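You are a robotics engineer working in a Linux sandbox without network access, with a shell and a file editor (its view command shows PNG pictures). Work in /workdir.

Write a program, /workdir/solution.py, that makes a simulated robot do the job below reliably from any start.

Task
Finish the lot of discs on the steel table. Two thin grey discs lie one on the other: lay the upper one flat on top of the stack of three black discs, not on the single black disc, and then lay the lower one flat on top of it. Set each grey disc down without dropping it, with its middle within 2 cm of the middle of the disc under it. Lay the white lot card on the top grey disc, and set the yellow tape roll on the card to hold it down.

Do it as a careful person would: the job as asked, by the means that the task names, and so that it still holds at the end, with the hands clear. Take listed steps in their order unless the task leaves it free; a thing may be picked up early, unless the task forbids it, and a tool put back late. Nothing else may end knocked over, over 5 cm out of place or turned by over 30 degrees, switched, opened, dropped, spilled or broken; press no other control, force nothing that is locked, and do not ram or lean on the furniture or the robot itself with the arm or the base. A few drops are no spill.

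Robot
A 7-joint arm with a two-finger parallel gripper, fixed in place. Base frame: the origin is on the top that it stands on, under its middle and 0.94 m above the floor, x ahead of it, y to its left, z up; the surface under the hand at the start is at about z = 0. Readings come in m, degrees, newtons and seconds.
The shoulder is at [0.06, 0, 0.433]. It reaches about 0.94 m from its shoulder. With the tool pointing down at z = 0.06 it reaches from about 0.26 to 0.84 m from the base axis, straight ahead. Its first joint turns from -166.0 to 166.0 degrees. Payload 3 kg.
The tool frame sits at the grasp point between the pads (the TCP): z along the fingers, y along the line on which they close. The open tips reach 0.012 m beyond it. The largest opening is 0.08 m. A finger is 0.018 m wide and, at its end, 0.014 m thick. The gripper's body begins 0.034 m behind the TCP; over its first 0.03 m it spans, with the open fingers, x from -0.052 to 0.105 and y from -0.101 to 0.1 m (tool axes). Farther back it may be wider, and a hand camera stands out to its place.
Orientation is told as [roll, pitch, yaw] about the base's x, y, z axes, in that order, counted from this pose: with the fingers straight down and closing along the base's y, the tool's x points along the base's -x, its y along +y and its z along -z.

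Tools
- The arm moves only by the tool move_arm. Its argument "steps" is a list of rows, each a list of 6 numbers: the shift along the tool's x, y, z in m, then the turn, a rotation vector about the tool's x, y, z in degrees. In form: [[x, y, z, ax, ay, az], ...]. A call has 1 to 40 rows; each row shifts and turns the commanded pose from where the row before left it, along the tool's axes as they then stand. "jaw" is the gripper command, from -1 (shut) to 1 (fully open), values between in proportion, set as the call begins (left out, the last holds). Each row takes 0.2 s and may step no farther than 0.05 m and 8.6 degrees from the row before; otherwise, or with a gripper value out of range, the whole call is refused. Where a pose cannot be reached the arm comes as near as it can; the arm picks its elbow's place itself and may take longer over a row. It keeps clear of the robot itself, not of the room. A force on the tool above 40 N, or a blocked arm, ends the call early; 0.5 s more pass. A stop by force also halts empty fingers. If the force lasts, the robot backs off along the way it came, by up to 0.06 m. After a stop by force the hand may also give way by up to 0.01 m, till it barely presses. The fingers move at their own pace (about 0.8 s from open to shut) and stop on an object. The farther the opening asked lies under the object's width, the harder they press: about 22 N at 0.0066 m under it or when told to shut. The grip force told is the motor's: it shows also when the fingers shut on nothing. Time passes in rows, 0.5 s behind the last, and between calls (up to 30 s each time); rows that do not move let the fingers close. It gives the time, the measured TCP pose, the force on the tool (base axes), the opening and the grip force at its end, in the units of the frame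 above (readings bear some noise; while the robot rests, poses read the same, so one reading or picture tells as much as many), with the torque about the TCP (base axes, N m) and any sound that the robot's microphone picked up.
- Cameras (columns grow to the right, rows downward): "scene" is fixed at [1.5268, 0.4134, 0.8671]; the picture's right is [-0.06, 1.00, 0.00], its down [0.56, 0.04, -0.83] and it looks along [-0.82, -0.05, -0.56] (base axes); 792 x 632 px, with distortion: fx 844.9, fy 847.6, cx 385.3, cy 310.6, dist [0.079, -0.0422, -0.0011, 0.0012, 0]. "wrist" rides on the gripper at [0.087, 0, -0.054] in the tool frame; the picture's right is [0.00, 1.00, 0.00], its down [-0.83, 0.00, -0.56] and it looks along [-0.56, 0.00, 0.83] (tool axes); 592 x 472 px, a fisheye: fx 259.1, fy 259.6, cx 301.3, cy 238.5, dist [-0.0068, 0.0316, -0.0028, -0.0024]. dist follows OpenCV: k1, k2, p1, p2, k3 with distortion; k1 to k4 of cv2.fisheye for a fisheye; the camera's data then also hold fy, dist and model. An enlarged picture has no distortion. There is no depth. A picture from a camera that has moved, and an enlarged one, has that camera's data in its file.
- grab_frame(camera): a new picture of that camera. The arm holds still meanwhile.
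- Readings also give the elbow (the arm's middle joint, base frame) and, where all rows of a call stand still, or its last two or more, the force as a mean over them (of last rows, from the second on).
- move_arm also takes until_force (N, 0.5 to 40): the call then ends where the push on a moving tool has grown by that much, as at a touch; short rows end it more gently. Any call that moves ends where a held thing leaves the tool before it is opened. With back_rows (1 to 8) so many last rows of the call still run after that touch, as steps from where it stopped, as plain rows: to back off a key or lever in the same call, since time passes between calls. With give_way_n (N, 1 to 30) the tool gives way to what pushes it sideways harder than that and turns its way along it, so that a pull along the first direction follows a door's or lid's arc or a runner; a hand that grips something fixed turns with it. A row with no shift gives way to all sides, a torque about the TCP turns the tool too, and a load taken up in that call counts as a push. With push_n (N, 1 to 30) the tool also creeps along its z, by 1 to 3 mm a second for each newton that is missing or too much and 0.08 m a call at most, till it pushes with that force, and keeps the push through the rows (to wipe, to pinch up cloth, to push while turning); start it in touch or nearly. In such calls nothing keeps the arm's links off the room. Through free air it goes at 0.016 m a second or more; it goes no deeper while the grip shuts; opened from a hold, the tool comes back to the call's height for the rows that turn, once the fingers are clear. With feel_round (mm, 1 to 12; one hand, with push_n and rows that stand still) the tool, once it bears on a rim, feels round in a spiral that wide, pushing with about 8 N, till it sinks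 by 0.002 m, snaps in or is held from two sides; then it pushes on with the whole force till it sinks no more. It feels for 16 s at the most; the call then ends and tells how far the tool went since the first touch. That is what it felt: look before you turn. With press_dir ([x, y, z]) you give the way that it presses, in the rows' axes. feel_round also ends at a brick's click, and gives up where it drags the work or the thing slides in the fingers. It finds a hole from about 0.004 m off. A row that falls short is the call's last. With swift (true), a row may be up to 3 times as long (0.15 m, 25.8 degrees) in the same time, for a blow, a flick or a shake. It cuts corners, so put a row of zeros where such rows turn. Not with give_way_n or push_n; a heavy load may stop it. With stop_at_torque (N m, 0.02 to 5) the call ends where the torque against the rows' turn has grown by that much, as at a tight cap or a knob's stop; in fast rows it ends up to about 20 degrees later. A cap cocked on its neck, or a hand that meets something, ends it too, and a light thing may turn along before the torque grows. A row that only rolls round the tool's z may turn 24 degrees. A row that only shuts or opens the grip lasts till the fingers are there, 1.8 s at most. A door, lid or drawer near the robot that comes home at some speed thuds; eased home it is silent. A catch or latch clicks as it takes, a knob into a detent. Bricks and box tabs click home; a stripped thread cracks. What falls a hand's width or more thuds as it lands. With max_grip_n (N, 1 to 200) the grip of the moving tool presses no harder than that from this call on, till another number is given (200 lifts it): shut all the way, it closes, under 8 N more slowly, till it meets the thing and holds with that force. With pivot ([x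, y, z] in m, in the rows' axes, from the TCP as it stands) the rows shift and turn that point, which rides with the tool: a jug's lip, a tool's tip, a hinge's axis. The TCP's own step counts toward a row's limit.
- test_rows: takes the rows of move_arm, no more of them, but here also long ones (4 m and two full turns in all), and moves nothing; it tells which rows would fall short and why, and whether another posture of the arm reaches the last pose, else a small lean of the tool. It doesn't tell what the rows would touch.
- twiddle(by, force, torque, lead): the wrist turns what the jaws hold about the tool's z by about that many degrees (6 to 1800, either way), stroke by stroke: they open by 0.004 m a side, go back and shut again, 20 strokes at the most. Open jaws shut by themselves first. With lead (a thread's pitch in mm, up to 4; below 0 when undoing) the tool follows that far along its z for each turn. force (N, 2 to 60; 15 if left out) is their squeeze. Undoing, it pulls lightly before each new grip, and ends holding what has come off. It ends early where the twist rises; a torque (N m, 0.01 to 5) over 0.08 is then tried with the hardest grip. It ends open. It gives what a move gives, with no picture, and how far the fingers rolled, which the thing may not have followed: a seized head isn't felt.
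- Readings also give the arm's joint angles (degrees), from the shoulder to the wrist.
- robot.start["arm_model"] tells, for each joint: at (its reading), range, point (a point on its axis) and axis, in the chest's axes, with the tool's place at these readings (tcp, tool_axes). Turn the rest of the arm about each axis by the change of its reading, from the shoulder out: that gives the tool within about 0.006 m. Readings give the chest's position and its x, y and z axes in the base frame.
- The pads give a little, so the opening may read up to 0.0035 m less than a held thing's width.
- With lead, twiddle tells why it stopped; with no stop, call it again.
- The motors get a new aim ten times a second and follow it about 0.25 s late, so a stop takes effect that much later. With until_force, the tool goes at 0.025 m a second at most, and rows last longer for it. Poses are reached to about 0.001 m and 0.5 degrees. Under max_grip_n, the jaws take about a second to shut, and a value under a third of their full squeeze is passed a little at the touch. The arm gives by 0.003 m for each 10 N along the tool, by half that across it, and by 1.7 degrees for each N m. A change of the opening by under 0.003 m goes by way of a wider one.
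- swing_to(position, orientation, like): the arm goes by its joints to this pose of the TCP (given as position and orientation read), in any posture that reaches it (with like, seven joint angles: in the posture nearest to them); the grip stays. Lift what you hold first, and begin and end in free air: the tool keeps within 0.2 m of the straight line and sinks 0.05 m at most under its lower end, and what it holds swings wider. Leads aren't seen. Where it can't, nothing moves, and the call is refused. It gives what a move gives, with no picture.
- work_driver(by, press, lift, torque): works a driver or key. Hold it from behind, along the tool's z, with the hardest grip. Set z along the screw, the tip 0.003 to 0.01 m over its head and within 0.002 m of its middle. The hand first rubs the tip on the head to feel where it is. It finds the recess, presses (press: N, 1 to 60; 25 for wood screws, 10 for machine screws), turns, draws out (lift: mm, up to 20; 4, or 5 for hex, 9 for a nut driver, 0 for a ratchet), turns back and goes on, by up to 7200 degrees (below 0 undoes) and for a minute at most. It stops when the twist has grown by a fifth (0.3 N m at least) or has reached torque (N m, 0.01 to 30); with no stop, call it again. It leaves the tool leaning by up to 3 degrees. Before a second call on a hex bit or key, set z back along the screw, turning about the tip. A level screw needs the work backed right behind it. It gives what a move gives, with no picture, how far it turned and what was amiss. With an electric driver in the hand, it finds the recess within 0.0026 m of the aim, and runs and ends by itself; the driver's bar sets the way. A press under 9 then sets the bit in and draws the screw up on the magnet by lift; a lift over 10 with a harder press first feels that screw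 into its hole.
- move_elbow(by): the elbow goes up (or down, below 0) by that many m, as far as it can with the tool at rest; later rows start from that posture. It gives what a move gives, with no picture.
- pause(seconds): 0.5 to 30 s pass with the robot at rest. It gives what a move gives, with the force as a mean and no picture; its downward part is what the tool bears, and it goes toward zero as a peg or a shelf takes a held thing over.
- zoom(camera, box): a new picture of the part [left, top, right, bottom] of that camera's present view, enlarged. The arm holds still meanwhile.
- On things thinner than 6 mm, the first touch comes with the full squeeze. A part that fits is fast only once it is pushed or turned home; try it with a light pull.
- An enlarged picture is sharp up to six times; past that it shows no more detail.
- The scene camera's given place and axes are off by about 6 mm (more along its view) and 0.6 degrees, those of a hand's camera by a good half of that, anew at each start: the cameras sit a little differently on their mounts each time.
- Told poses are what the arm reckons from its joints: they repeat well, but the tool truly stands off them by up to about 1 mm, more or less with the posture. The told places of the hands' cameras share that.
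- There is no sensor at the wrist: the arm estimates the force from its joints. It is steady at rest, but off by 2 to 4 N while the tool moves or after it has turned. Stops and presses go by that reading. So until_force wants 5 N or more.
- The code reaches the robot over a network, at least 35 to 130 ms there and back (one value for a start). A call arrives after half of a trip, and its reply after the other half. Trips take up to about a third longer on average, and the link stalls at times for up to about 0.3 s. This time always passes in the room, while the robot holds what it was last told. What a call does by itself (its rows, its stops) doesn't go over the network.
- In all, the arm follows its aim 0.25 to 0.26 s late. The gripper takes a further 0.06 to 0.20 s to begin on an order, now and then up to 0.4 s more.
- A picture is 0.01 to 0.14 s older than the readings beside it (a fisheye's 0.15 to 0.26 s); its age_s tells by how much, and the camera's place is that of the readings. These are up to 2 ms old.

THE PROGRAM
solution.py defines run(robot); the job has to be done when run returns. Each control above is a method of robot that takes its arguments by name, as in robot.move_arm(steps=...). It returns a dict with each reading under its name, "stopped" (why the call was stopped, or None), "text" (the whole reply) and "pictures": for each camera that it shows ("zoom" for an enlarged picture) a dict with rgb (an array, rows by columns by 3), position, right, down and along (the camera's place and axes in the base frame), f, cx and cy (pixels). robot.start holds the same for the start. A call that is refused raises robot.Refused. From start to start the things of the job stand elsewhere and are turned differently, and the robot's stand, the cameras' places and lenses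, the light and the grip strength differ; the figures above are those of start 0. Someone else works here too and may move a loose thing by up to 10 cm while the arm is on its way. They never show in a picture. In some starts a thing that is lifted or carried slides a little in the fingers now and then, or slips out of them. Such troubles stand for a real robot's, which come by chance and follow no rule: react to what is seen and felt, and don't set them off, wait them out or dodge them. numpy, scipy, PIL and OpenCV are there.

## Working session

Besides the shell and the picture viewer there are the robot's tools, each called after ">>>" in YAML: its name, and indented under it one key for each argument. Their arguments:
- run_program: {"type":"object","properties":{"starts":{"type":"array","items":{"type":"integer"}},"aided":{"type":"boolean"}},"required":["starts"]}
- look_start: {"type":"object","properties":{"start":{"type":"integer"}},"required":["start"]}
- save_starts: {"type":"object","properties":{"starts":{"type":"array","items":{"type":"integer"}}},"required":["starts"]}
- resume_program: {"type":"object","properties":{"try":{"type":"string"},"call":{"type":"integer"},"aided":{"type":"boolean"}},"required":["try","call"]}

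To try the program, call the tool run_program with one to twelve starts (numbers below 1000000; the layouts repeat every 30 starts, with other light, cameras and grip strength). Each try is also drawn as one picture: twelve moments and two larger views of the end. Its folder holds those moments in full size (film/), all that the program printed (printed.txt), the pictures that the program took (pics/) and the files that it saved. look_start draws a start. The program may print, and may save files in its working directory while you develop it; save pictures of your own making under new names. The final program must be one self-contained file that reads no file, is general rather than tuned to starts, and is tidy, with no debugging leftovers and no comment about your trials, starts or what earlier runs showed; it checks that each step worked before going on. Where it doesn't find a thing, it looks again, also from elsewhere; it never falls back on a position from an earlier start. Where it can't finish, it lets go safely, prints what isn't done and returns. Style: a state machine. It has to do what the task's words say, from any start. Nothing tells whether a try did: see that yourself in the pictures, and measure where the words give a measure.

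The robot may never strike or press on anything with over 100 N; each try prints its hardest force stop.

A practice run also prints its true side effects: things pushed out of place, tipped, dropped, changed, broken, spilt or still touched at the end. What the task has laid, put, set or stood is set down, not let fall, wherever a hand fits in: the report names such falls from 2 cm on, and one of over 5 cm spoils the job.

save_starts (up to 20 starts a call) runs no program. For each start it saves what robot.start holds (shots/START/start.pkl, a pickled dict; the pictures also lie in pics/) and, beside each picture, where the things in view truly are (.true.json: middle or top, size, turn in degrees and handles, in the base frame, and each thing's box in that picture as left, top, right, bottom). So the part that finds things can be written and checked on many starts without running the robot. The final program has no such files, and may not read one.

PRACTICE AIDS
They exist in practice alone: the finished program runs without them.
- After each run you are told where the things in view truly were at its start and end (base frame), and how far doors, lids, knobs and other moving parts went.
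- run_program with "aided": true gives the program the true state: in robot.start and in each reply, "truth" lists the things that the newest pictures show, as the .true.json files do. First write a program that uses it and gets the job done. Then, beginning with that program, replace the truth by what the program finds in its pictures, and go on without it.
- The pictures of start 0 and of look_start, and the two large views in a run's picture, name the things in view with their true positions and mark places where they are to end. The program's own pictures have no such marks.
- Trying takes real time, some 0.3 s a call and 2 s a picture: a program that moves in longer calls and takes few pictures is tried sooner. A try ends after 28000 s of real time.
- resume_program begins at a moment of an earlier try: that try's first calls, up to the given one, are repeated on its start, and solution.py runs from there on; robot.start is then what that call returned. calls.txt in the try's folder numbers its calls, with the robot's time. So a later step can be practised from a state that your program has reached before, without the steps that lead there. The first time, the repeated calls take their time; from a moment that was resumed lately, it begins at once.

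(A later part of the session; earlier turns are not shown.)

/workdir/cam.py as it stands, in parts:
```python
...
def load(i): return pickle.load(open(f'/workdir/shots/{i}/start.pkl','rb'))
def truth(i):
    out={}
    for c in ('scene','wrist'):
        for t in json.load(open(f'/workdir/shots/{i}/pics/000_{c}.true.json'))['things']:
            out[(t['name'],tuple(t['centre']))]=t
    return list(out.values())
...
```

```bash
cd /workdir; cat src/b_vision.py
```

```text
# ------------------------------------------------------------------------------------ vision

HOLES = np.vstack([np.zeros(3), HOLE_PITCH * heading(np.arange(0.0, 360.0, 60.0))])


class View:
    """A picture with its camera: maps between places and pixels."""

    def __init__(self, picture, mount=np.zeros(6)):
        self.rgb = np.asarray(picture["rgb"], np.float32)
        self.fisheye = picture.get("model") == "fisheye"
        self.focal = np.array([picture["f"], picture.get("fy", picture["f"])])
        self.middle = np.array([picture["cx"], picture["cy"]])
        self.dist = np.asarray(picture.get("dist", np.zeros(5)), float)
        self.told_place = np.asarray(picture["position"], float)
        told = np.column_stack([picture["right"], picture["down"], picture["along"]])
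        self.told_axes = Rotation.from_matrix(told).as_matrix()
        self.remount(mount)
        self.shade = np.log(cv2.GaussianBlur(self.rgb.mean(axis=2), (0, 0), 0.6) + 25)
        self.clear = np.zeros(self.shade.shape, np.uint8)
        self.clear[2:-2, 2:-2] = 1
        if self.fisheye:
            rows, columns = np.indices(self.shade.shape)
            off_axis = np.hypot(columns - self.middle[0], rows - self.middle[1])
            self.clear[off_axis > 0.485 * self.shade.shape[1]] = 0

    def remount(self, mount):
        """Corrects the told camera by a shift and a turn, both in its own axes."""
        self.place = self.told_place + self.told_axes @ mount[:3]
        self.axes = self.told_axes @ turn(mount[3:])

    def hide_hand(self, tool, opening):
        """Marks the parts of a wrist picture that the gripper covers."""
        half = opening / 2
        boxes = [box_corners((-0.033, 0.033), (y, y + 0.0208), (-0.033, -0.06))
                 for y in np.linspace(-0.104, 0.104, 10, endpoint=False)]
        for side in (1, -1):
            tip = box_corners((-0.010, 0.010), (half - 0.002, half + 0.015), (TIP + 0.001,))
            root = box_corners((-0.012, 0.012), (half - 0.002, half + 0.029), (-0.02, -0.04))
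            boxes.append(np.vstack([tip, root]) * [1, side, 1])
        covered = np.zeros_like(self.clear)
        for box in boxes:
            outline = self.pixels(tool.place + box @ tool.tool_axes.T)
            cv2.fillConvexPoly(covered, cv2.convexHull(np.int32(np.round(outline))), 1)
        self.clear[cv2.dilate(covered, np.ones((7, 7), np.uint8)) > 0] = 0

    def _bend(self, angle):
        return angle * np.polyval([*self.dist[3::-1], 1.0], angle ** 2)

    def pixels(self, places):
        x, y, z = np.moveaxis((places - self.place) @ self.axes, -1, 0)
        if self.fisheye:
            off = np.hypot(x, y) + 1e-12
            scale = self._bend(np.minimum(np.arctan2(off, z), 1.5)) / off
            u, v = x * scale, y * scale
        else:
            depth = np.maximum(z, 0.8 * np.hypot(x, y) + 1e-9)
            x, y = x / depth, y / depth
            k1, k2, p1, p2, k3 = self.dist
            r2 = x * x + y * y
            scale = 1 + r2 * (k1 + r2 * (k2 + r2 * k3))
            u = x * scale + 2 * p1 * x * y + p2 * (r2 + 2 * x * x)
            v = y * scale + 2 * p2 * x * y + p1 * (r2 + 2 * y * y)
        return np.stack([u, v], axis=-1) * self.focal + self.middle

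    def on_plane(self, pixels, z):
        """Where the rays of these pixels meet the level plane at height z."""
        flat = (np.asarray(pixels, float) - self.middle) / self.focal
        if self.fisheye:
            bent = np.linalg.norm(flat, axis=1) + 1e-12
            angles = np.linspace(0, 1.4, 1400)
            angle = np.interp(bent, self._bend(angles), angles)
            rays = np.column_stack([flat * (np.sin(angle) / bent)[:, None], np.cos(angle)])
        else:
            straight = cv2.undistortPoints(flat[:, None], np.eye(3), self.dist)[:, 0]
            rays = np.column_stack([straight, np.ones(len(flat))])
        rays = rays @ self.axes.T
        return self.place + rays * ((z - self.place[2]) / np.minimum(rays[:, 2:], -1e-3))

    def sample(self, places, image=None):
        """The image (log brightness by default) at a 2-D array of places, and which of them show."""
        pixels = self.pixels(places).astype(np.float32)
        values = cv2.remap(self.shade if image is None else image, pixels, None,
                           cv2.INTER_LINEAR, borderMode=cv2.BORDER_REPLICATE)
        return values, cv2.remap(self.clear, pixels, None, cv2.INTER_NEAREST) > 0

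    def edges(self, points, normals, reach):
        """Along each normal, the offset of the steepest rise in brightness, its size, and if it shows."""
        steps = np.linspace(-1.5 * reach, 1.5 * reach, 61)
        values, shown = self.sample(points[:, None] + steps[:, None] * normals[:, None])
        smooth = gaussian_filter1d(values, 2.0, axis=1, mode="nearest")
        slope = np.gradient(smooth, axis=1)
        rows = np.arange(len(points))
        best = 10 + np.argmax(slope[:, 10:51], axis=1)
        before, peak, after = (slope[rows, best + k] for k in (-1, 0, 1))
        between = np.clip(0.5 * (before - after) / np.minimum(before - 2 * peak + after, -1e-9), -1, 1)
        rise = smooth[rows, best + 8] - smooth[rows, best - 8]
        visible = shown[rows, best + 8] & shown[rows, best - 8] & shown[:, 30]
        return steps[best] + between * (steps[1] - steps[0]), rise, visible


class Plan:
    """A view laid out on a level plane as if seen from above, as a field of edge directions."""
    CELL = 0.002

    def __init__(self, view, middle, half):
        self.size = 2 * int(half / self.CELL) + 1
        self.corner = middle - self.CELL * (self.size // 2) * np.array([1.0, 1.0, 0.0])
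        rows, columns = np.indices((self.size, self.size))
        shade, shown = view.sample(self.place(columns, rows))
        self.shown = cv2.erode(shown.astype(np.float32), np.ones((5, 5), np.uint8))
        shade = cv2.GaussianBlur(shade, (0, 0), 0.8)
        slope = np.dstack([cv2.Sobel(shade, cv2.CV_32F, *order, scale=0.125) for order in ((1, 0), (0, 1))])
        self.rise = slope * (self.shown / (np.linalg.norm(slope, axis=2) + 0.02))[..., None]

    def place(self, column, row):
        return self.corner + self.CELL * np.stack([column, row, np.zeros_like(row)], axis=-1)

    def read(self, image, places):
        cells = np.round((places - self.corner)[..., :2] / self.CELL).astype(int)
        cells = np.clip(cells, 0, self.size - 1)
        return image[cells[..., 1], cells[..., 0]]

    def peaks(self, score, least, count):
        rows, columns = np.nonzero((score == maximum_filter(score, 11)) & (score > least))
        order = np.argsort(-score[rows, columns])[:count]
        return self.place(columns[order], rows[order])


def robust_solve(matrix, wanted, scale):
    """Linear least squares that pays little heed to rows which miss by more than scale."""
    weight = np.ones(len(wanted))
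    for soft in scale * np.array([4, 3, 2, 1, 1, 1]):
        answer = np.linalg.lstsq(matrix * weight[:, None], wanted * weight, rcond=None)[0]
        miss = wanted - matrix @ answer
        weight = 1 / (1 + (miss / soft) ** 2)
    return answer, miss


def pixel_size(view, place):
    return np.linalg.norm(place - view.place) / view.focal[0]


@dataclass
class Sighting:
    """A thing as one view shows it; for a disc also the holes that were measured."""
    pose: Pose
    view: View
    score: float
    holes: np.ndarray = None
    pixels: np.ndarray = None


def measure_holes(view, disc, reach):
    """The numbers and middle pixels of the disc's holes whose rims show as circles."""
    spokes = heading(np.arange(0.0, 360.0, 10.0))
    normals = spokes @ disc.axes.T
    numbers, middles = [], []
    for number, middle in enumerate(disc.carry(HOLES)):
        offset, rise, shown = view.edges(middle + HOLE_RADIUS * normals, normals, reach)
        good = shown & (rise > 0.04)
        if shown.mean() < 0.75 or good.mean() < 0.5:
            continue
        slack = max(0.0007, 0.5 * pixel_size(view, middle))
        fit, miss = robust_solve(np.column_stack([spokes[good, :2], np.ones(good.sum())]), offset[good], slack)
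        if np.sum(np.abs(miss) < 1.5 * slack) >= 0.5 * len(spokes) and abs(fit[2]) < 0.004:
            numbers.append(number)
            middles.append(middle + disc.axes[:, :2] @ fit[:2])
    return np.array(numbers, int), view.pixels(np.reshape(middles, (-1, 3)))


def fit_disc(view, disc, holes, pixels, may_tilt):
    """The pose of a disc from the pixels of its holes, and the largest miss in pixels."""
    def pose(x):
        return Pose(x[:3], x[3], np.array([*x[4:], 0.0]) if may_tilt else np.zeros(3))

    def misses(x):
        return (view.pixels(pose(x).carry(HOLES[holes])) - pixels).ravel()

    first = [*disc.place, disc.yaw] + (list(disc.lean[:2]) if may_tilt else [])
    fit = least_squares(misses, first, x_scale="jac", loss="soft_l1")
    return pose(fit.x), np.abs(fit.fun).max()


def measure_disc(view, disc, may_tilt=False):
    """Refines a rough pose of a disc; None if its holes are not there."""
    for reach in (0.007, 0.004, 0.003):
        holes, pixels = measure_holes(view, disc, reach)
        if len(holes) < 4:
            return None
        disc, miss = fit_disc(view, disc, holes, pixels, may_tilt)
    if miss * pixel_size(view, disc.place) > 0.003:
        return None
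    return Sighting(disc, view, len(holes), holes, pixels)


def find_discs(view, middle, half):
    """All discs whose tops lie near the height of middle, by their pattern of holes."""
    plan = Plan(view, middle, half)
    y, x = np.mgrid[-10:11, -10:11] * plan.CELL
    radius = np.hypot(x, y) + 1e-9
    ring = np.exp(-0.5 * ((radius - HOLE_RADIUS) / 0.0015) ** 2)
    ring /= ring.sum()
    roundness = sum(cv2.filter2D(plan.rise[..., k], -1, ring * along / radius) for k, along in enumerate((x, y)))
    shown = cv2.filter2D(plan.shown, -1, ring)
    votes = maximum_filter(roundness, 5) - 0.2 * shown
    spots = plan.peaks(roundness, 0.2, 80)
    guesses = []
    for first, second in product(spots, spots):
        scale = apart(first, second) / HOLE_PITCH
        if not 0.75 < scale < 1.3:
            continue
        yaw = bearing(second - first)
        pattern = scale * HOLES @ turn(yaw * UP).T
        for centre in (first, first + pattern[2]):
            place = view.place + (centre - view.place) / scale
            guesses.append((plan.read(votes, centre + pattern).sum(), centre, Pose(place, yaw)))
    found, tried = [], []
    for vote, centre, guess in sorted(guesses, key=lambda g: -g[0]):
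        if vote < 0.8 or len(tried) >= 12:
            break
        if any(apart(centre, c) < near for c, near in tried):
            continue
        seen = measure_disc(view, guess)
        if seen is None or len(seen.holes) < 7:
            leaning = measure_disc(view, guess, may_tilt=True)
            if leaning and len(leaning.holes) >= 6 and (seen is None or len(leaning.holes) > len(seen.holes)):
                seen = leaning
        good = seen is not None and len(seen.holes) >= 5 and -0.03 < seen.pose.place[2] < 0.16
        tried.append((centre, 0.15 if good else 0.01))
        if good:
            found.append(seen)
    return found


def redness(seen):
    """Log of red over blue on a disc's face: the black discs are browner than the grey ones."""
    face = np.array([r * heading(np.arange(0.0, 360.0, 5.0)) for r in np.linspace(0.095, 0.14, 8)])
    colours, shown = seen.view.sample(seen.pose.carry(face), seen.view.rgb)
    red, _, blue = np.median(colours[shown], axis=0) + 1
    return float(np.log(red / blue))


def card_outline():
    """Points round the card in its own axes, their inward normals, and the side of each."""
    points, normals, sides = [], [], []
    for side, angle in enumerate((0.0, 90.0, 180.0, 270.0)):
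        depth, span = (CARD_WIDTH, CARD_LENGTH) if side % 2 else (CARD_LENGTH, CARD_WIDTH)
        for along in np.linspace(-0.46, 0.46, int(span / 0.004)) * span:
            points.append(depth / 2 * heading(angle) + along * heading(angle + 90))
            normals.append(-heading(angle))
            sides.append(side)
    return np.array(points), np.array(normals), np.array(sides)


CARD_POINTS, CARD_NORMALS, CARD_SIDES = card_outline()


def measure_card(view, card):
    """Refines a rough pose of the card by its edges; None unless they fit and it bears print."""
    swing = np.cross(CARD_POINTS, CARD_NORMALS)[:, 2]
    grow = np.sum(CARD_POINTS * CARD_NORMALS, axis=1)
    matrix = np.column_stack([CARD_NORMALS[:, :2], swing, grow])
    slack = max(0.0006, 0.6 * pixel_size(view, card.place))
    scale = 1.0
    for reach in (0.008, 0.005, 0.003):
        offset, rise, shown = view.edges(card.carry(scale * CARD_POINTS), CARD_NORMALS @ card.axes.T, reach)
        good = shown & (rise > 0.03)
        if good.sum() < 30:
            return None
        steady = np.diag([0.05, 0.05, 0.005, 0.02])
        fit, miss = robust_solve(np.vstack([matrix[good], steady]),
                                 np.concatenate([offset[good], [0, 0, 0, 0.02 * (1 - scale)]]), slack)
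        card = replace(card, place=card.carry(np.array([*fit[:2], 0.0])), yaw=card.yaw + np.degrees(fit[2]))
        scale += fit[3]
    fitting = np.zeros(len(good), bool)
    fitting[good] = np.abs(miss[:-4]) < 1.5 * slack
    sides = [fitting[CARD_SIDES == side].mean() for side in range(4)]
    if sorted(sides)[1] < 0.25 or fitting.sum() < 0.6 * shown.sum() or abs(scale - 1) > 0.07:
        return None
    return Sighting(card, view, fitting.mean()) if bears_print(view, card) else None


def bears_print(view, card):
    """Whether the face is pale paper with dark print along just one of its long edges."""
    y, x = np.meshgrid(np.linspace(-0.033, 0.033, 45), np.linspace(-0.055, 0.055, 75), indexing="ij")
    colours, shown = view.sample(card.carry(np.dstack([x, y, np.zeros_like(x)])), view.rgb)
    if shown.mean() < 0.5:
        return False
    paper = np.percentile(colours[shown], 70, axis=0)
    grey = colours.mean(axis=2).astype(np.float32)
    around = cv2.morphologyEx(grey, cv2.MORPH_CLOSE, np.ones((7, 7), np.uint8))
    ink = (grey < 0.7 * around) & shown
    blank, printed = sorted(ink[side * y > 0.008].mean() for side in (1, -1))
    return paper.min() > 70 and paper.min() > 0.7 * paper.max() and printed > 0.025 and blank < 0.5 * printed


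def find_card(view, middle, half):
    """The card, if it lies flat with its top near the height of middle."""
    plan = Plan(view, middle, half)
    long, short = (int(round(size / 2 / plan.CELL)) for size in (CARD_LENGTH, CARD_WIDTH))
    rise = cv2.GaussianBlur(plan.rise, (0, 0), 1.0)
    shape = (plan.size, plan.size)
    best, yaws = np.zeros(shape, np.float32), np.zeros(shape, np.float32)
    for yaw in np.arange(0.0, 180.0, 5.0):
        square = cv2.getRotationMatrix2D((plan.size // 2, plan.size // 2), yaw, 1.0)
        level = cv2.warpAffine(rise, square, shape) @ np.float32(square[:, :2].T)
        ends = cv2.blur(level[..., 0], (1, 2 * short - 3))
        flanks = cv2.blur(level[..., 1], (2 * long - 3, 1))
        sides = np.stack([np.roll(ends, long, 1), -np.roll(ends, -long, 1),
                          np.roll(flanks, short, 0), -np.roll(flanks, -short, 0)])
        score = cv2.warpAffine((sides.sum(0) - sides.max(0)) / 3, square, shape,
                               flags=cv2.INTER_LINEAR | cv2.WARP_INVERSE_MAP)
        yaws[score > best] = yaw
        best = np.maximum(best, score)
    seen = [measure_card(view, Pose(spot, float(plan.read(yaws, spot)))) for spot in plan.peaks(best, 0.12, 8)]
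    return max(filter(None, seen), key=lambda s: s.score, default=None)


def find_roll(view, middle, half):
    """The tape roll, if it stands with its top at the height of middle, by its yellow outline."""
    red, green, blue = np.moveaxis(cv2.GaussianBlur(view.rgb, (0, 0), 0.8), 2, 0)
    yellow = (np.minimum(red, green) - blue > 0.28 * green + 5) & (green > 0.8 * red) & (red > 0.75 * green)
    yellow = cv2.morphologyEx(np.uint8(yellow) & view.clear, cv2.MORPH_CLOSE, np.ones((3, 3), np.uint8))
    inner = cv2.erode(view.clear, np.ones((5, 5), np.uint8))
    found = []
    for contour in cv2.findContours(yellow, cv2.RETR_EXTERNAL, cv2.CHAIN_APPROX_NONE)[0]:
        outline = contour[:, 0][inner[contour[:, 0, 1], contour[:, 0, 0]] > 0]
        if len(outline) < 40 or cv2.contourArea(contour) < 150:
            continue
        top = view.on_plane(outline, middle[2])[:, :2]
        drop = view.on_plane(outline, middle[2] - ROLL_HEIGHT)[:, :2] - top
        first = np.median(top + drop / 2, axis=0)
        if apart(first, middle[:2]) > half:
            continue

        def misses(x):
            part = np.clip(np.sum((x[:2] - top) * drop, axis=1) / (np.sum(drop * drop, axis=1) + 1e-12), 0, 1)
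            return np.linalg.norm(top + part[:, None] * drop - x[:2], axis=1) - x[2]

        slack = max(0.0015, 1.2 * pixel_size(view, at_height(first, middle[2])))
        fit = least_squares(misses, [*first, ROLL_RADIUS], loss="cauchy", f_scale=slack)
        fitting = np.mean(np.abs(fit.fun) < slack)
        if fitting > 0.55 and abs(fit.x[2] - ROLL_RADIUS) < 0.003 + slack:
            found.append(Sighting(Pose(at_height(fit.x, middle[2])), view, fitting))
    return max(found, key=lambda s: s.score, default=None)


def calibrate(sightings, height):
    """The wrist camera's mounting error and the pose of a flat disc of known height, from several views.

    Also gives the mean miss in pixels, which is large if the views do not agree.
    """
    first = sightings[0].pose
    spreads = np.array([0.005] * 3 + [0.5] * 3)

    def misses(x):
        rows = []
        for seen in sightings:
            seen.view.remount(x[:6])
            disc = Pose(x[6:9], x[9] + 60 * round((seen.pose.yaw - first.yaw) / 60))
            rows.append((seen.view.pixels(disc.carry(HOLES[seen.holes])) - seen.pixels).ravel() / 0.3)
        return np.concatenate(rows + [x[:6] / spreads, [(x[8] - height) / 0.0005]])

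    fit = least_squares(misses, [0.0] * 6 + [*first.place, first.yaw], x_scale="jac", loss="soft_l1")
    return fit.x[:6], Pose(fit.x[6:9], fit.x[9]), 0.3 * np.abs(fit.fun[:-7]).mean()
```

```bash
cd /workdir; cat explib.py; cat e5.py; cat tv.py; cat cam.py
```

```text
import numpy as np, cv2, pickle
from scipy.spatial.transform import Rotation as Rot
R0=np.diag([-1.,1.,-1.])
def Rof(o): return Rot.from_euler('xyz',o,degrees=True).as_matrix()@R0
def down(yaw): return Rof([0,0,yaw])
class A:
    def __init__(s,robot):
        s.r=robot; s.last=robot.start; s.n=0
    @property
    def p(s): return np.array(s.last['position'])
    @property
    def R(s): return Rof(s.last['orientation'])
    def show(s,tag):
        l=s.last
        print(tag,'t',l['t'],'p',l['position'],'o',l['orientation'],'F',l['contact_force'],'T',l['torque'],'op',l['opening'],'g',l['grasp_force'],'q',l['joint angles'],'STOP' if l['stopped'] else '',l['stopped'] or '', list(l.get('pictures',{})))
    def rows(s,p,R,step=0.04,turn=8,n=None):
        p0,Ra=s.p,s.R
        rv=Rot.from_matrix(Ra.T@R).as_rotvec()
        n=n or max(1,int(np.ceil(max(np.linalg.norm(p-p0)/step,np.degrees(np.linalg.norm(rv))/turn))))
        out=[];Rc=Ra
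        for i in range(n):
            out.append(list(Rc.T@(p-p0)/n)+list(np.degrees(rv)/n)); Rc=Rc@Rot.from_rotvec(rv/n).as_matrix()
        return [[float(x) for x in r] for r in out]
    def go(s,p,R=None,tag='go',step=0.04,turn=8,n=None,**k):
        p=np.array(p,float); R=s.R if R is None else R
        rows=s.rows(p,R,step,turn,n)
        for i in range(0,len(rows),40):
            s.last=s.r.move_arm(steps=rows[i:i+40],**k)
            if s.last['stopped']: break
        s.show(tag+' '+str(np.round(p,4)))
    def jaw(s,w,**k):
        s.last=s.r.move_arm(steps=[[0]*6],jaw=float(np.clip(w/0.04-1,-1,1)),**k); s.show('jaw %.4f'%w)
    def pause(s,t=0.6):
        s.last=s.r.pause(seconds=t); s.show('pause')
    def pic(s,c):
        r=s.r.grab_frame(camera=c); s.lt=r.get('truth'); return r['pictures'][c]
    def zoom(s,c,box):
        r=s.r.zoom(camera=c,box=[int(b) for b in box]); return r['pictures']['zoom']
def things(tr,name): return [t for t in (tr['things'] if isinstance(tr,dict) else tr) if t['name']==name]
SH=np.array([0.06,0,0.433])
def lean(az,tilt,rel):
    t=np.array([np.sin(np.radians(az)),-np.cos(np.radians(az)),0])
    return Rot.from_rotvec(t*np.radians(tilt)).as_matrix()@down(az+rel)
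def stretch(p,R):
    z=R[:,2]; w=np.array(p)-0.2071*z-SH
    h=w@z; r=np.linalg.norm(w-h*z)
    return np.hypot(h,r-0.088)
def zs(a,dz=0.03,w=110):
    s=a.r.start['pictures']['scene']; v=a.p+[0,0,dz]-s['position']; z=v@s['along']
    u=s['f']*(v@s['right'])/z+s['cx']; ww=s['f']*(v@s['down'])/z+s['cy']
    H,W=s['rgb'].shape[:2]
    return a.zoom('scene',[max(u-w,0),max(ww-w*.8,0),min(u+w,W),min(ww+w*.8,H)])
def run(robot):
    a=A(robot); out=open('log.txt','w')
    def P(*x): print(*x,file=out,flush=True)
    cp,cR=a.p,a.R
    def rel(p,R,n,zeros=0,**k):
        nonlocal cp,cR
        rv=Rot.from_matrix(cR.T@R).as_rotvec(); rows=[];Rc=cR
        for i in range(n):
            rows.append([float(x) for x in list(Rc.T@(p-cp)/n)+list(np.degrees(rv)/n)]); Rc=Rc@Rot.from_rotvec(rv/n).as_matrix()
        a.last=robot.move_arm(steps=rows+[[0]*6]*zeros,**k); cp,cR=np.array(p,float),R
        P('rel',np.round(p,3),n,zeros,'err mm',np.round((a.p-cp)*1000,1),'deg',np.round(np.degrees(Rot.from_matrix(a.R@R.T).as_rotvec()),2),a.last['t'],a.last['joint angles'],a.last['stopped'])
    def swing(p,yaw,like=None):
        nonlocal cp,cR
        k={'like':like} if like else {}
        a.last=robot.swing_to(position=[float(x) for x in p],orientation=[0,0,yaw],**k); cp,cR=np.array(p,float),down(yaw)
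        P('swing',p,yaw,like,'err mm',np.round((a.p-cp)*1000,1),a.last['orientation'],a.last['t'],a.last['joint angles'],a.last['stopped'])
    swing([0.3,0.32,0.2],135,[53,0,0,155,0,25,-82]); P(a.last['text'])
    rel(np.array([0.3,0.32,0.1]),down(135),4)
    rel(np.array([0.3,0.32,0.06]),down(135),4)
    for d in ([.002,0,0],[0,.002,0],[-.001,0,0],[0,-.001,0],[.0005,.0005,0],[0,0,-.003],[0,0,-.003],[0,0,0]):
        rel(cp+d,cR,1)
    rel(cp+[0,0,0.06],cR,3,3)
    rel(cp,down(45),12); rel(cp,down(45),1)
    swing([0.55,0.5,0.2],220,[45,40,0,90,0,50,-175])
    rel(np.array([0.55,0.5,0.1]),cR,4)
    rel(np.array([0.55,0.5,0.06]),cR,4)
    for d in ([.002,0,0],[0,.002,0],[-.001,0,0],[0,-.001,0],[0,0,-.003],[0,0,-.003]):
        rel(cp+d,cR,1)
    rel(cp+[0,0,0.12],cR,4)
    swing([0.55,0.5,0.2],-50,[45,40,0,90,0,50,95])
    swing([0.28,0.28,0.2],135)
    for r in (0.30,0.31,0.32,0.33,0.34):
      for rl in (0,90,180,-90):
        p=np.array([0.06+r*np.cos(.99),r*np.sin(.99),0.026]); R=down(57+rl)
        rows=a.rows(p+[0,0,0.15],R,n=6)+[[0,0,0.15,0,0,0]]
        t=robot.test_rows(steps=rows); P(r,rl,t['text'][:230])
    P(t.keys())
    try: robot.swing_to(position=[1.2,0,0.2],orientation=[0,0,0])
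    except robot.Refused as e: P('refused',e)
import sys,time,pickle
exec(open('src/a_head.py').read()+open('src/b_vision.py').read())
from cam import load,truth
import os
ids=[int(a) for a in sys.argv[1:]] or sorted(int(d) for d in os.listdir('shots'))
for i in ids:
    s=load(i); T=truth(i); line=f'{i}:'
    for c in ('scene','wrist'):
        v=View(s['pictures'][c])
        if c=='wrist': v.hide_hand(Pose(np.array(s['position'])),0.08)
        t0=time.time(); D=find_discs(v,np.array([0.55,0.1,0.035]),0.7); t1=time.time()
        C=find_card(v,np.array([0.55,0.2,0.002]),0.65); t2=time.time()
        R=find_roll(v,np.array([0.55,0.2,0.04]),0.65); t3=time.time()
        line+=f' |{c[0]}'
        for d in D:
            t=min([t for t in T if 'disc' in t['name']],key=lambda t:np.linalg.norm(np.array([*t['centre'][:2],t['foot_top_z'][1]])-d.pose.place))
            e=apart(t['centre'],d.pose.place)
            line+=f" {t['name'][0] if e<0.05 else '?'}{e*1000 if e<0.05 else 0:.0f}/z{d.pose.place[2]*1000:.0f}/n{d.score}/r{redness(d)*100:.0f}"+('T' if d.pose.tilt else '')
        for n,x in (('index card',C),('tape roll',R)):
            t=[t for t in T if t['name']==n]
            line+=f" {n[0].upper()}"+('--' if x is None else f"{apart(t[0]['centre'],x.pose.place)*1000:.0f}({x.score:.2f})" if t else '?')
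    print(line,flush=True)
print('times',t1-t0,t2-t1,t3-t2)
import numpy as np, cv2, pickle, json
def project(p,P):
    P=np.asarray(P,float); d=P-np.asarray(p['position'])
    x=d@np.asarray(p['right']); y=d@np.asarray(p['down']); z=d@np.asarray(p['along'])
    k=p.get('dist'); fy=p.get('fy',p['f'])
    if p.get('model')=='fisheye':
        r=np.hypot(x,y)+1e-12; th=np.arctan2(r,z); t2=th*th
        td=th*(1+t2*(k[0]+t2*(k[1]+t2*(k[2]+t2*k[3]))))
        u=x/r*td; v=y/r*td
    else:
        z=np.maximum(z,1e-6); u=x/z; v=y/z
        if k is not None:
            r2=u*u+v*v; s=1+r2*(k[0]+r2*(k[1]+r2*k[4]))
            u,v=u*s+2*k[2]*u*v+k[3]*(r2+2*u*u), v*s+k[2]*(r2+2*v*v)+2*k[3]*u*v
    return np.stack([p['f']*u+p['cx'],fy*v+p['cy']],-1)
def ortho(p,c,half,z,res):
    n=int(2*half/res); g=(np.arange(n)-(n-1)/2)*res
    X,Y=np.meshgrid(c[0]+g,c[1]-g)
    uv=project(p,np.stack([X,Y,np.full_like(X,z)],-1)).astype(np.float32)
    return cv2.remap(p['rgb'],uv[...,0],uv[...,1],cv2.INTER_CUBIC)
def load(i): return pickle.load(open(f'/workdir/shots/{i}/start.pkl','rb'))
def truth(i):
    out={}
    for c in ('scene','wrist'):
        for t in json.load(open(f'/workdir/shots/{i}/pics/000_{c}.true.json'))['things']:
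            out[(t['name'],tuple(t['centre']))]=t
    return list(out.values())
def loadpic(png):
    p=json.load(open(png[:-4]+'.json'))
    for k in ('position','right','down','along','dist'):
        if k in p: p[k]=np.array(p[k])
    p['rgb']=cv2.imread(png)[...,::-1].copy()
    return p
```

```bash
cd /workdir; cat e4.py; cat summ.py; python3 - <<'E'
from cam import *
import numpy as np
for i in range(30):
    T=truth(i); s=load(i)
    def g(n): return [t for t in T if t['name']==n]
    names=set(t['name'] for t in T)
    c=g('index card')[0]; r=g('tape roll')[0]
    if i==0: print(names); print(c); print([t for t in T if 'disc' in t['name']][:4])
    gs=[t for t in T if 'grey' in t['name']]
    print(i,'start',np.round(s['position'],2),'card',np.round(c['centre'][:2],3),round(c.get('turn',c.get('yaw',0)) or 0),'r%.3f'%np.hypot(c['centre'][0]-0.06,c['centre'][1]),'tape',np.round(r['centre'][:2],3),'r%.3f'%np.hypot(r['centre'][0]-0.06,r['centre'][1]),[np.round(t['centre'][:2],2).tolist() for t in gs])
E
```

```text
def run(robot):
    a=A(robot)
    def show(tag):
        l=a.last; print(tag[:34],'t',l['t'],l['position'],l['orientation'],'F',l['contact_force'],'op',l['opening'],'g',l['grasp_force'],'q3',l['joint angles'][2],(l['stopped'] or '')[:90], [x for x in l['text'].split('\n') if 'sound' in x or 'heard' in x])
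    a.show=show
    known={}
    def tr(cam='wrist'):
        a.pic(cam); upd(a.lt)
    def upd(T):
        for n in ('thin grey disc','index card','tape roll','black disc'):
            if things(T,n): known[n]=things(T,n)
        print('   T',[(t['name'][:6],t['centre'],t['yaw'],t['tilt']) for t in T if t['name'] in known])
    upd(robot.start['truth'])
    az=lambda p: np.degrees(np.arctan2(p[1],p[0]-0.06))
    U=lambda d: np.array([np.cos(np.radians(d)),np.sin(np.radians(d)),0])
    wrap=lambda d:(d+180)%360-180
    st=np.array(max(known['black disc'],key=lambda t:t['centre'][2])['centre']); top=0.06
    g0=np.array(known['thin grey disc'][0]['centre'])
    r0=np.hypot(a.p[0]-.06,a.p[1]); a.go(SH*[1,1,0]+r0*U(az(g0))+[0,0,a.p[2]],down(0))
    for k in range(2):
        pick=lambda: max([t for t in known['thin grey disc'] if np.linalg.norm(np.array(t['centre'])[:2]-st[:2])>0.1],key=lambda t:t['centre'][2])
        for rep in range(2):
            d=pick(); c=np.array(d['centre']); want=az(c)+180
            ang=want+((d['yaw']-want+30)%60-30); g=c+0.035*U(ang); R=down(ang-90); zt=d['foot_top_z'][1]
            a.go([g[0],g[1],0.2 if rep==0 else zt+0.02],R,jaw=0.4)
            if rep==0: tr()
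        tr()
        a.go([g[0],g[1],zt+0.003],R,until_force=8,step=0.003)
        a.go([g[0],g[1],zt-0.004],R,until_force=6,step=0.001)
        a.jaw(0)
        a.go(a.p+[0,0,0.02],R,step=0.005)
        zc=top+0.013+0.015
        a.go([g[0],g[1],zc],R,step=0.01); tr('scene')
        e=st+0.035*U(az(st)+180); Re=down(az(st)+90)
        a.go([e[0],e[1],zc],Re,step=0.015); tr('scene')
        a.go([e[0],e[1],top],Re,step=0.002,until_force=19)
        a.jaw(0.056); a.go(a.p+[0,0,0.06],Re); top+=0.013; tr()
    for name in ('index card','tape roll'):
        d=known[name][0]; c=np.array(d['centre'])
        a.go([a.p[0],a.p[1],0.17]); 
        if stretch(c+[0,0,0.011],down(0))>0.712: print('too far',name); continue
        for rep in range(2):
            d=known[name][0]; c=np.array(d['centre'])
            yaw=az(c)+(d['yaw']-az(c)+90)%180-90 if name=='index card' else az(st-c+[.06,0,0])
            if name=='tape roll': yaw=az(c)+wrap(yaw-az(c))
            R=down(yaw)
            a.go([c[0],c[1],0.17 if rep==0 else 0.065 if name=='tape roll' else 0.02],R,jaw=1); tr()
        if name=='index card': a.go([c[0],c[1],0.005],R,until_force=6,step=0.001)
        else: a.go([c[0],c[1],0.033],R,until_force=8,step=0.005)
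        z0=a.p[2]; a.jaw(0)
        a.go([c[0],c[1],top+0.015+z0],R,step=0.01); tr()
        e=st+0.02*U(az(st)+180); Re=down(az(st))
        a.go([e[0],e[1],top+0.015+z0],Re,step=0.015); tr()
        a.go([e[0],e[1],top+z0-0.005],Re,step=0.001,until_force=6)
        a.jaw(0.08); a.go(a.p+[0,0,0.06],Re); tr()
import pickle,json,sys
import numpy as np
for i in range(30):
    try: s=pickle.load(open(f'shots/{i}/start.pkl','rb'))
    except Exception as e: continue
    t=json.load(open(f'shots/{i}/pics/000_scene.true.json'))['things']
    t2=json.load(open(f'shots/{i}/pics/000_wrist.true.json'))['things']
    print(i,'tcp',s['position'],'chest',s['chest position'],'sh',s['arm_model']['point'][0],'cam',s['pictures']['scene']['position'])
    seen=set()
    for x in t+t2:
        k=(x['name'],str(x.get('centre')))
        if k in seen: continue
        seen.add(k)
        if 'size' in x: print('    ',x['name'],x['centre'],x['size'][:2] if x['name']!='thin grey disc' else '',x['yaw'],x['foot_top_z'])
        else: print('    ',x)
{'index card', 'tape roll', 'thin grey disc', 'black disc'}
{'name': 'index card', 'centre': [0.641, 0.598, 0.001], 'size': [0.127, 0.076, 0.002], 'yaw': -50.0, 'tilt': 0, 'foot_top_z': [0.0, 0.002], 'box': [347, 284, 413, 327]}
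[{'name': 'thin grey disc', 'centre': [0.29, 0.318, 0.02], 'size': [0.31, 0.309, 0.013], 'yaw': -135.0, 'tilt': 0, 'foot_top_z': [0.013, 0.026], 'box': [119, 28, 340, 241]}, {'name': 'black disc', 'centre': [0.746, 0.322, 0.05], 'size': [0.31, 0.309, 0.02], 'yaw': -125.0, 'tilt': 0, 'foot_top_z': [0.04, 0.06], 'box': [199, 305, 326, 383]}, {'name': 'thin grey disc', 'centre': [0.325, 0.269, 0.007], 'size': [0.31, 0.309, 0.013], 'yaw': -135.0, 'tilt': 0, 'foot_top_z': [0.0, 0.013], 'box': [108, 72, 284, 254]}]
0 start [0.3  0.42 0.31] card [0.641 0.598] -50 r0.834 tape [0.499 0.571] r0.720 [[0.29, 0.32], [0.32, 0.27]]
1 start [ 0.49 -0.26  0.25] card [0.919 0.061] -72 r0.861 tape [ 0.815 -0.044] r0.756 [[0.48, 0.02], [0.47, -0.04]]
2 start [0.23 0.47 0.27] card [0.528 0.516] -100 r0.697 tape [0.366 0.502] r0.588 [[0.25, 0.28], [0.29, 0.23]]
3 start [0.07 0.46 0.32] card [0.447 0.525] -160 r0.652 tape [0.516 0.375] r0.590 [[0.29, 0.32], [0.32, 0.27]]
4 start [0.3  0.43 0.28] card [0.527 0.558] 40 r0.728 tape [0.491 0.426] r0.606 [[0.29, 0.32], [0.32, 0.27]]
5 start [0.34 0.35 0.3 ] card [0.467 0.611] 32 r0.734 tape [0.554 0.456] r0.672 [[0.29, 0.32], [0.32, 0.27]]
6 start [0.48 0.28 0.27] card [0.465 0.567] -109 r0.697 tape [0.487 0.408] r0.591 [[0.25, 0.28], [0.29, 0.23]]
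7 start [0.43 0.25 0.35] card [0.544 0.579] -2 r0.755 tape [0.503 0.424] r0.613 [[0.29, 0.32], [0.32, 0.27]]
8 start [0.55 0.09 0.28] card [0.528 0.507] -47 r0.690 tape [0.475 0.376] r0.560 [[0.25, 0.28], [0.29, 0.23]]
9 start [0.12 0.37 0.34] card [0.403 0.477] -26 r0.588 tape [0.481 0.34 ] r0.541 [[0.25, 0.28], [0.29, 0.23]]
10 start [0.46 0.3  0.32] card [0.515 0.61 ] 82 r0.761 tape [0.566 0.497] r0.709 [[0.32, 0.35], [0.36, 0.3]]
11 start [0.67 0.05 0.25] card [0.597 0.623] 9 r0.822 tape [0.576 0.165] r0.542 [[0.29, 0.32], [0.32, 0.27]]
12 start [0.43 0.36 0.27] card [0.6  0.66] 117 r0.853 tape [0.53  0.564] r0.734 [[0.32, 0.35], [0.36, 0.3]]
13 start [0.46 0.15 0.32] card [0.575 0.648] 148 r0.828 tape [0.54  0.163] r0.507 [[0.29, 0.32], [0.32, 0.27]]
14 start [0.35 0.43 0.28] card [0.484 0.398] -135 r0.582 tape [0.564 0.572] r0.762 [[0.26, 0.28], [0.29, 0.23]]
15 start [0.48 0.08 0.31] card [0.49 0.61] 112 r0.746 tape [0.476 0.38 ] r0.563 [[0.25, 0.28], [0.29, 0.23]]
16 start [0.66 0.12 0.28] card [0.575 0.64 ] -158 r0.821 tape [0.558 0.472] r0.686 [[0.29, 0.32], [0.32, 0.27]]
17 start [0.39 0.26 0.26] card [0.479 0.438] -162 r0.606 tape [0.402 0.56 ] r0.656 [[0.26, 0.28], [0.29, 0.23]]
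18 start [0.09 0.42 0.28] card [0.6   0.588] 133 r0.798 tape [0.56 0.2 ] r0.539 [[0.32, 0.35], [0.36, 0.3]]
19 start [ 0.44 -0.2   0.3 ] card [0.908 0.054] -170 r0.850 tape [0.695 0.036] r0.636 [[0.48, 0.02], [0.47, -0.04]]
20 start [0.3  0.34 0.24] card [0.567 0.556] 94 r0.752 tape [0.516 0.375] r0.590 [[0.29, 0.32], [0.32, 0.27]]
21 start [0.5  0.26 0.31] card [0.442 0.496] 41 r0.626 tape [0.498 0.615] r0.755 [[0.29, 0.32], [0.32, 0.27]]
22 start [0.08 0.5  0.3 ] card [0.566 0.546] 98 r0.744 tape [0.426 0.525] r0.640 [[0.29, 0.32], [0.32, 0.27]]
23 start [0.19 0.38 0.34] card [0.551 0.624] -137 r0.794 tape [0.481 0.34 ] r0.541 [[0.25, 0.28], [0.29, 0.23]]
24 start [0.04 0.5  0.31] card [0.549 0.625] 61 r0.794 tape [0.431 0.51 ] r0.631 [[0.26, 0.28], [0.29, 0.23]]
25 start [0.44 0.09 0.34] card [0.55  0.597] -81 r0.772 tape [0.524 0.445] r0.643 [[0.29, 0.32], [0.32, 0.27]]
26 start [0.06 0.45 0.3 ] card [0.633 0.617] -25 r0.842 tape [0.543 0.519] r0.709 [[0.32, 0.35], [0.36, 0.3]]
27 start [0.47 0.12 0.34] card [0.579 0.535] 167 r0.745 tape [0.413 0.516] r0.625 [[0.29, 0.32], [0.32, 0.27]]
28 start [0.67 0.08 0.29] card [0.449 0.562] -143 r0.683 tape [0.649 0.554] r0.809 [[0.29, 0.32], [0.32, 0.27]]
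29 start [0.26 0.37 0.25] card [0.502 0.586] -24 r0.734 tape [0.461 0.458] r0.609 [[0.29, 0.32], [0.32, 0.27]]
```

View /workdir/start0/pics/000_scene.png

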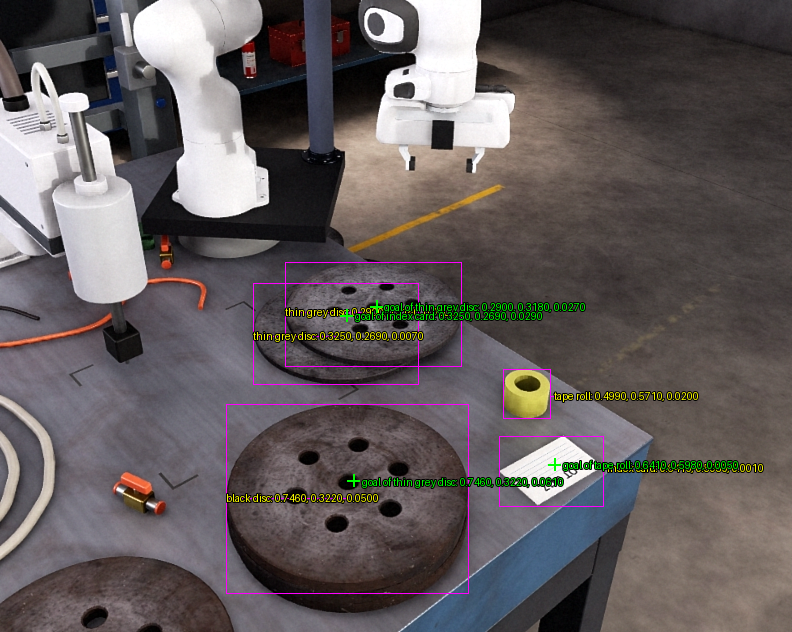

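```bash
cd /workdir; python3 - <<'E'
from cam import *
import numpy as np
S=set()
for i in range(30):
    s=load(i); S.add((tuple(np.round(s['chest position'],3)),tuple(np.round(s['arm_model']['point'][0],3))))
print(S); print(s['arm_model']); print(s.keys())
E
ls runs; sed -n 1,40p runs/006_start2/printed.txt | cut -c1-250; ls runs/005*/pics runs/004*/pics | head -80
```

```text
{((np.float64(0.0), np.float64(-0.0), np.float64(0.433)), (np.float64(0.06), np.float64(0.0), np.float64(0.0)))}
{'at': [60.58, -1.53, 1.18, 153.21, 0.08, 28.3, 61.68], 'range': [[-164.0, 164.0], [-99.0, 99.0], [-164.0, 164.0], [6.0, 174.0], [-164.0, 164.0], [-33.0, 179.0], [-209.0, 119.0]], 'point': [[0.06, 0.0, 0.0], [0.06, 0.0, 0.0], [0.0559, -0.0074, 0.3159], [0.0949, 0.0653, 0.3181], [0.2156, 0.2897, 0.0192], [0.2156, 0.2897, 0.0192], [0.2573, 0.3672, -0.0877]], 'axis': [[0.0, 0.0, 1.0], [-0.8711, 0.4912, 0.0], [-0.0131, -0.0233, 0.9996], [-0.881, 0.4731, -0.0005], [0.2249, 0.4177, -0.8803], [-0.8804, 0.4742, 0.0001], [0.0001, 0.0004, -1.0]], 'slides': [False, False, False, False, False, False, False], 'tcp': [0.2573, 0.3672, -0.1877], 'tool_axes': [[-1.0, -0.0002, -0.0001], [-0.0002, 1.0, 0.0004], [0.0001, 0.0004, -1.0]]}
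dict_keys(['stopped', 'text', 't', 'position', 'orientation', 'contact_force', 'torque', 'opening', 'grasp_force', 'joint angles', 'elbow', 'chest position', 'chest axes', 'pictures', 'arm_model'])
003_start0
004_start4
005_start1
006_start10
006_start15
006_start2
006_start3
006_start5
006_start6
006_start7
006_start9
007_start2
   T [('thin g', [0.254, 0.283, 0.02], -135.0, 0), ('black ', [0.711, 0.287, 0.05], -125.0, 0), ('thin g', [0.29, 0.233, 0.007], -135.0, 0), ('index ', [0.528, 0.516, 0.001], -100.0, 0), ('tape r', [0.366, 0.502, 0.02], -36.0, 0)]
go [0.3399 0.4083 0.2725] t 1.4 [0.3401, 0.408, 0.2721] [0.1, 0.2, 0.1] F [-1.7, 1.0, -2.0] op 0.0799 g 0.1 q3 -4.5  []
go [0.2293 0.2583 0.2   ] t 5.4 [0.2289, 0.2579, 0.1991] [-0.4, 0.2, 135.4] F [-6.2, -0.3, -5.4] op 0.0559 g 0.0 q3 -5.5  []
   T [('thin g', [0.254, 0.283, 0.02], -135.0, 0), ('black ', [0.711, 0.287, 0.05], -125.0, 0), ('thin g', [0.29, 0.233, 0.007], -135.0, 0), ('index ', [0.528, 0.516, 0.001], -100.0, 0), ('tape r', [0.366, 0.502, 0.02], -36.0, 0)]
go [0.2293 0.2583 0.046 ] t 6.9 [0.2292, 0.2582, 0.0541] [0.4, 0.2, 134.6] F [-6.7, -1.3, -4.3] op 0.0559 g 0.1 q3 2.0  []
   T [('thin g', [0.254, 0.283, 0.02], -135.0, 0), ('black ', [0.711, 0.287, 0.05], -125.0, 0), ('thin g', [0.29, 0.233, 0.007], -135.0, 0), ('index ', [0.528, 0.516, 0.001], -100.0, 0), ('tape r', [0.366, 0.502, 0.02], -36.0, 0)]
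go [0.2293 0.2583 0.029 ] t 9.4 [0.2294, 0.2582, 0.0539] [0.4, 0.2, 134.6] F [0.2, -0.1, 0.1] op 0.0559 g 0.0 q3 2.0  []
go [0.2293 0.2583 0.022 ] t 16.4 [0.2294, 0.2582, 0.0539] [0.4, 0.2, 134.6] F [-0.7, 0.1, 0.2] op 0.0559 g 0.0 q3 2.0  []
jaw 0.0000 t 17.8 [0.2294, 0.2582, 0.0539] [0.4, 0.2, 134.6] F [-0.7, 0.1, 0.0] op 0.0 g 26.6 q3 2.0  []
go [0.2294 0.2582 0.0739] t 19.4 [0.2292, 0.2583, 0.0738] [-0.1, -0.2, 135.1] F [1.4, -0.2, -3.4] op 0.0 g 26.4 q3 2.2  []
go [0.2293 0.2583 0.088 ] t 20.4 [0.2287, 0.2578, 0.0877] [0.0, -0.2, 135.1] F [0.3, 1.0, -1.0] op 0.0 g 26.9 q3 2.1  []
   T [('thin g', [0.254, 0.283, 0.02], -135.0, 0), ('black ', [0.711, 0.287, 0.05], -125.0, 0), ('thin g', [0.29, 0.233, 0.007], -135.0, 0), ('index ', [0.528, 0.516, 0.001], -100.0, 0), ('tape r', [0.366, 0.502, 0.02], -36.0, 0)]
go [0.679  0.2729 0.088 ] t 27.3 [0.6788, 0.2719, 0.0888] [-0.1, 0.3, 113.5] F [-1.2, 0.8, 0.7] op 0.0 g 26.4 q3 -5.9  []
   T [('thin g', [0.254, 0.283, 0.02], -135.0, 0), ('black ', [0.711, 0.287, 0.05], -125.0, 0), ('thin g', [0.29, 0.233, 0.007], -135.0, 0), ('index ', [0.528, 0.516, 0.001], -100.0, 0), ('tape r', [0.366, 0.502, 0.02], -36.0, 0), ('black ', [0.711, 
go [0.679  0.2729 0.06  ] t 30.9 [0.6794, 0.2719, 0.0725] [0.1, 0.1, 113.6] F [2.4, 1.2, 1.5] op 0.0 g 26.6 q3 -5.2 stopped in row 15: the force on the tool changed by as much as was asked; the commanded po []
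jaw 0.0560 t 32.3 [0.679, 0.272, 0.0725] [0.0, 0.1, 114.0] F [1.3, -0.6, -0.6] op 0.0562 g 0.1 q3 -5.1  []
go [0.679  0.272  0.1325] t 33.5 [0.6786, 0.2721, 0.132] [0.1, 0.1, 113.5] F [0.8, -0.2, -1.2] op 0.0562 g 0.1 q3 -5.4  []
   T [('thin g', [0.254, 0.283, 0.02], -135.0, 0), ('black ', [0.711, 0.287, 0.05], -125.0, 0), ('thin g', [0.29, 0.233, 0.007], -135.0, 0), ('index ', [0.528, 0.516, 0.001], -100.0, 0), ('tape r', [0.366, 0.502, 0.02], -36.0, 0), ('black ', [0.711, 
go [0.2293 0.2583 0.2   ] t 36.7 [0.2301, 0.2562, 0.2003] [-0.3, -0.1, 135.1] F [0.7, -1.2, -1.8] op 0.0562 g 0.0 q3 8.0  []
   T [('thin g', [0.254, 0.283, 0.02], -135.0, 0), ('black ', [0.711, 0.287, 0.05], -125.0, 0), ('thin g', [0.29, 0.233, 0.007], -135.0, 0), ('index ', [0.528, 0.516, 0.001], -100.0, 0), ('tape r', [0.366, 0.502, 0.02], -36.0, 0)]
go [0.2293 0.2583 0.046 ] t 38.2 [0.2282, 0.2592, 0.0553] [0.1, 0.0, 135.1] F [0.5, -1.2, -0.2] op 0.0562 g 0.0 q3 -5.1  []
   T [('thin g', [0.254, 0.283, 0.02], -135.0, 0), ('black ', [0.711, 0.287, 0.05], -125.0, 0), ('thin g', [0.29, 0.233, 0.007], -135.0, 0), ('index ', [0.528, 0.516, 0.001], -100.0, 0), ('tape r', [0.366, 0.502, 0.02], -36.0, 0)]
go [0.2293 0.2583 0.029 ] t 40.7 [0.2281, 0.2589, 0.0552] [0.0, 0.0, 135.1] F [-0.1, 0.5, 0.8] op 0.0562 g 0.0 q3 -5.1  []
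go [0.2293 0.2583 0.022 ] t 48.1 [0.2281, 0.2589, 0.0552] [0.0, 0.0, 135.1] F [0.1, 0.2, -0.5] op 0.0562 g 0.0 q3 -5.1  []
jaw 0.0000 t 49.5 [0.2281, 0.2589, 0.0552] [0.0, 0.0, 135.1] F [-0.1, 0.1, -0.5] op 0.0 g 27.2 q3 -5.1  []
go [0.2281 0.2589 0.0752] t 51.1 [0.2284, 0.259, 0.0754] [0.0, 0.0, 135.1] F [0.9, -0.3, -3.3] op 0.0 g 26.1 q3 -5.0  []
go [0.2293 0.2583 0.101 ] t 52.3 [0.2287, 0.2579, 0.101] [0.0, 0.0, 135.1] F [1.3, 0.6, -2.0] op 0.0 g 26.8 q3 -4.5  []
   T [('thin g', [0.254, 0.283, 0.02], -135.0, 0), ('black ', [0.711, 0.287, 0.05], -125.0, 0), ('thin g', [0.29, 0.233, 0.007], -135.0, 0), ('index ', [0.528, 0.516, 0.001], -100.0, 0), ('tape r', [0.366, 0.502, 0.02], -36.0, 0)]
go [0.679  0.2729 0.101 ] t 59.2 [0.679, 0.2705, 0.0995] [0.5, -0.1, 113.5] F [-0.3, 0.3, -1.8] op 0.0 g 26.4 q3 2.9  []
   T [('thin g', [0.254, 0.283, 0.02], -135.0, 0), ('black ', [0.711, 0.287, 0.05], -125.0, 0), ('thin g', [0.29, 0.233, 0.007], -135.0, 0), ('index ', [0.528, 0.516, 0.001], -100.0, 0), ('tape r', [0.366, 0.502, 0.02], -36.0, 0), ('black ', [0.711, 
go [0.679  0.2729 0.073 ] t 62.7 [0.6799, 0.2737, 0.073] [-0.2, 0.3, 113.5] F [1.2, -0.4, 0.0] op 0.0 g 26.6 q3 2.6  []
jaw 0.0560 t 64.1 [0.68, 0.2736, 0.073] [-0.2, 0.3, 113.5] F [1.1, -0.3, 0.0] op 0.0562 g 0.0 q3 2.6  []
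go [0.68   0.2736 0.133 ] t 65.1 [0.6794, 0.2734, 0.1335] [-0.3, -0.2, 114.0] F [0.6, 0.0, 0.8] op 0.0562 g 0.1 q3 2.2  []
   T [('thin g', [0.254, 0.283, 0.02], -135.0, 0), ('black ', [0.711, 0.287, 0.05], -125.0, 0), ('thin g', [0.29, 0.233, 0.007], -135.0, 0), ('index ', [0.528, 0.516, 0.001], -100.0, 0), ('tape r', [0.366, 0.502, 0.02], -36.0, 0), ('black ', [0.711, 
go [0.6794 0.2734 0.17  ] t 66.0 [0.6794, 0.2728, 0.1694] [-0.3, -0.2, 114.0] F [0.6, -1.9, -0.4] op 0.0562 g 0.2 q3 2.6  []
go [0.528 0.516 0.17 ] t 68.2 [0.5287, 0.5172, 0.1707] [0.0, 0.1, 79.7] F [2.0, -0.6, 0.4] op 0.0799 g 0.0 q3 -2.0  []
   T [('thin g', [0.254, 0.283, 0.02], -135.0, 0), ('black ', [0.711, 0.287, 0.05], -125.0, 0), ('thin g', [0.29, 0.233, 0.007], -135.0, 0), ('index ', [0.528, 0.516, 0.001], -100.0, 0), ('tape r', [0.366, 0.502, 0.02], -36.0, 0), ('black ', [0.711, 
go [0.528 0.516 0.02 ] t 69.7 [0.5283, 0.5163, 0.0196] [0.0, 0.0, 80.4] F [1.8, -0.3, 2.6] op 0.0799 g 0.1 q3 -0.6  []
   T [('thin g', [0.254, 0.283, 0.02], -135.0, 0), ('black ', [0.711, 0.287, 0.05], -125.0, 0), ('thin g', [0.29, 0.233, 0.007], -135.0, 0), ('index ', [0.528, 0.516, 0.001], -100.0, 0), ('tape r', [0.366, 0.502, 0.02], -36.0, 0), ('black ', [0.708, 
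go [0.528 0.516 0.005] t 72.3 [0.5274, 0.5152, 0.0125] [0.0, 0.0, 79.9] F [0.9, 0.8, 0.3] op 0.0799 g 0.0 q3 -0.7 stopped in row 10: the force on the tool changed by as much as was asked; the commanded po []
runs/004_start4/pics:
000_scene.json
000_scene.png
000_wrist.json
000_wrist.png
002_wrist.json
002_wrist.png
004_wrist.json
004_wrist.png
006_wrist.json
006_wrist.png
010_wrist.json
010_wrist.png
013_wrist.json
013_wrist.png
017_wrist.json
017_wrist.png
018_zoom.json
018_zoom.png
021_wrist.json
021_wrist.png
022_zoom.json
022_zoom.png
026_wrist.json
026_wrist.png
027_zoom.json
027_zoom.png
033_wrist.json
033_wrist.png

runs/005_start1/pics:
000_scene.json
000_scene.png
000_wrist.json
000_wrist.png
004_zoom.json
004_zoom.png
006_zoom.json
006_zoom.png
029_wrist.json
029_wrist.png
031_zoom.json
031_zoom.png
035_wrist.json
035_wrist.png
036_zoom.json
036_zoom.png
041_wrist.json
041_wrist.png
043_wrist.json
043_wrist.png
045_wrist.json
045_wrist.png
048_wrist.json
048_wrist.png
050_wrist.json
050_wrist.png
```

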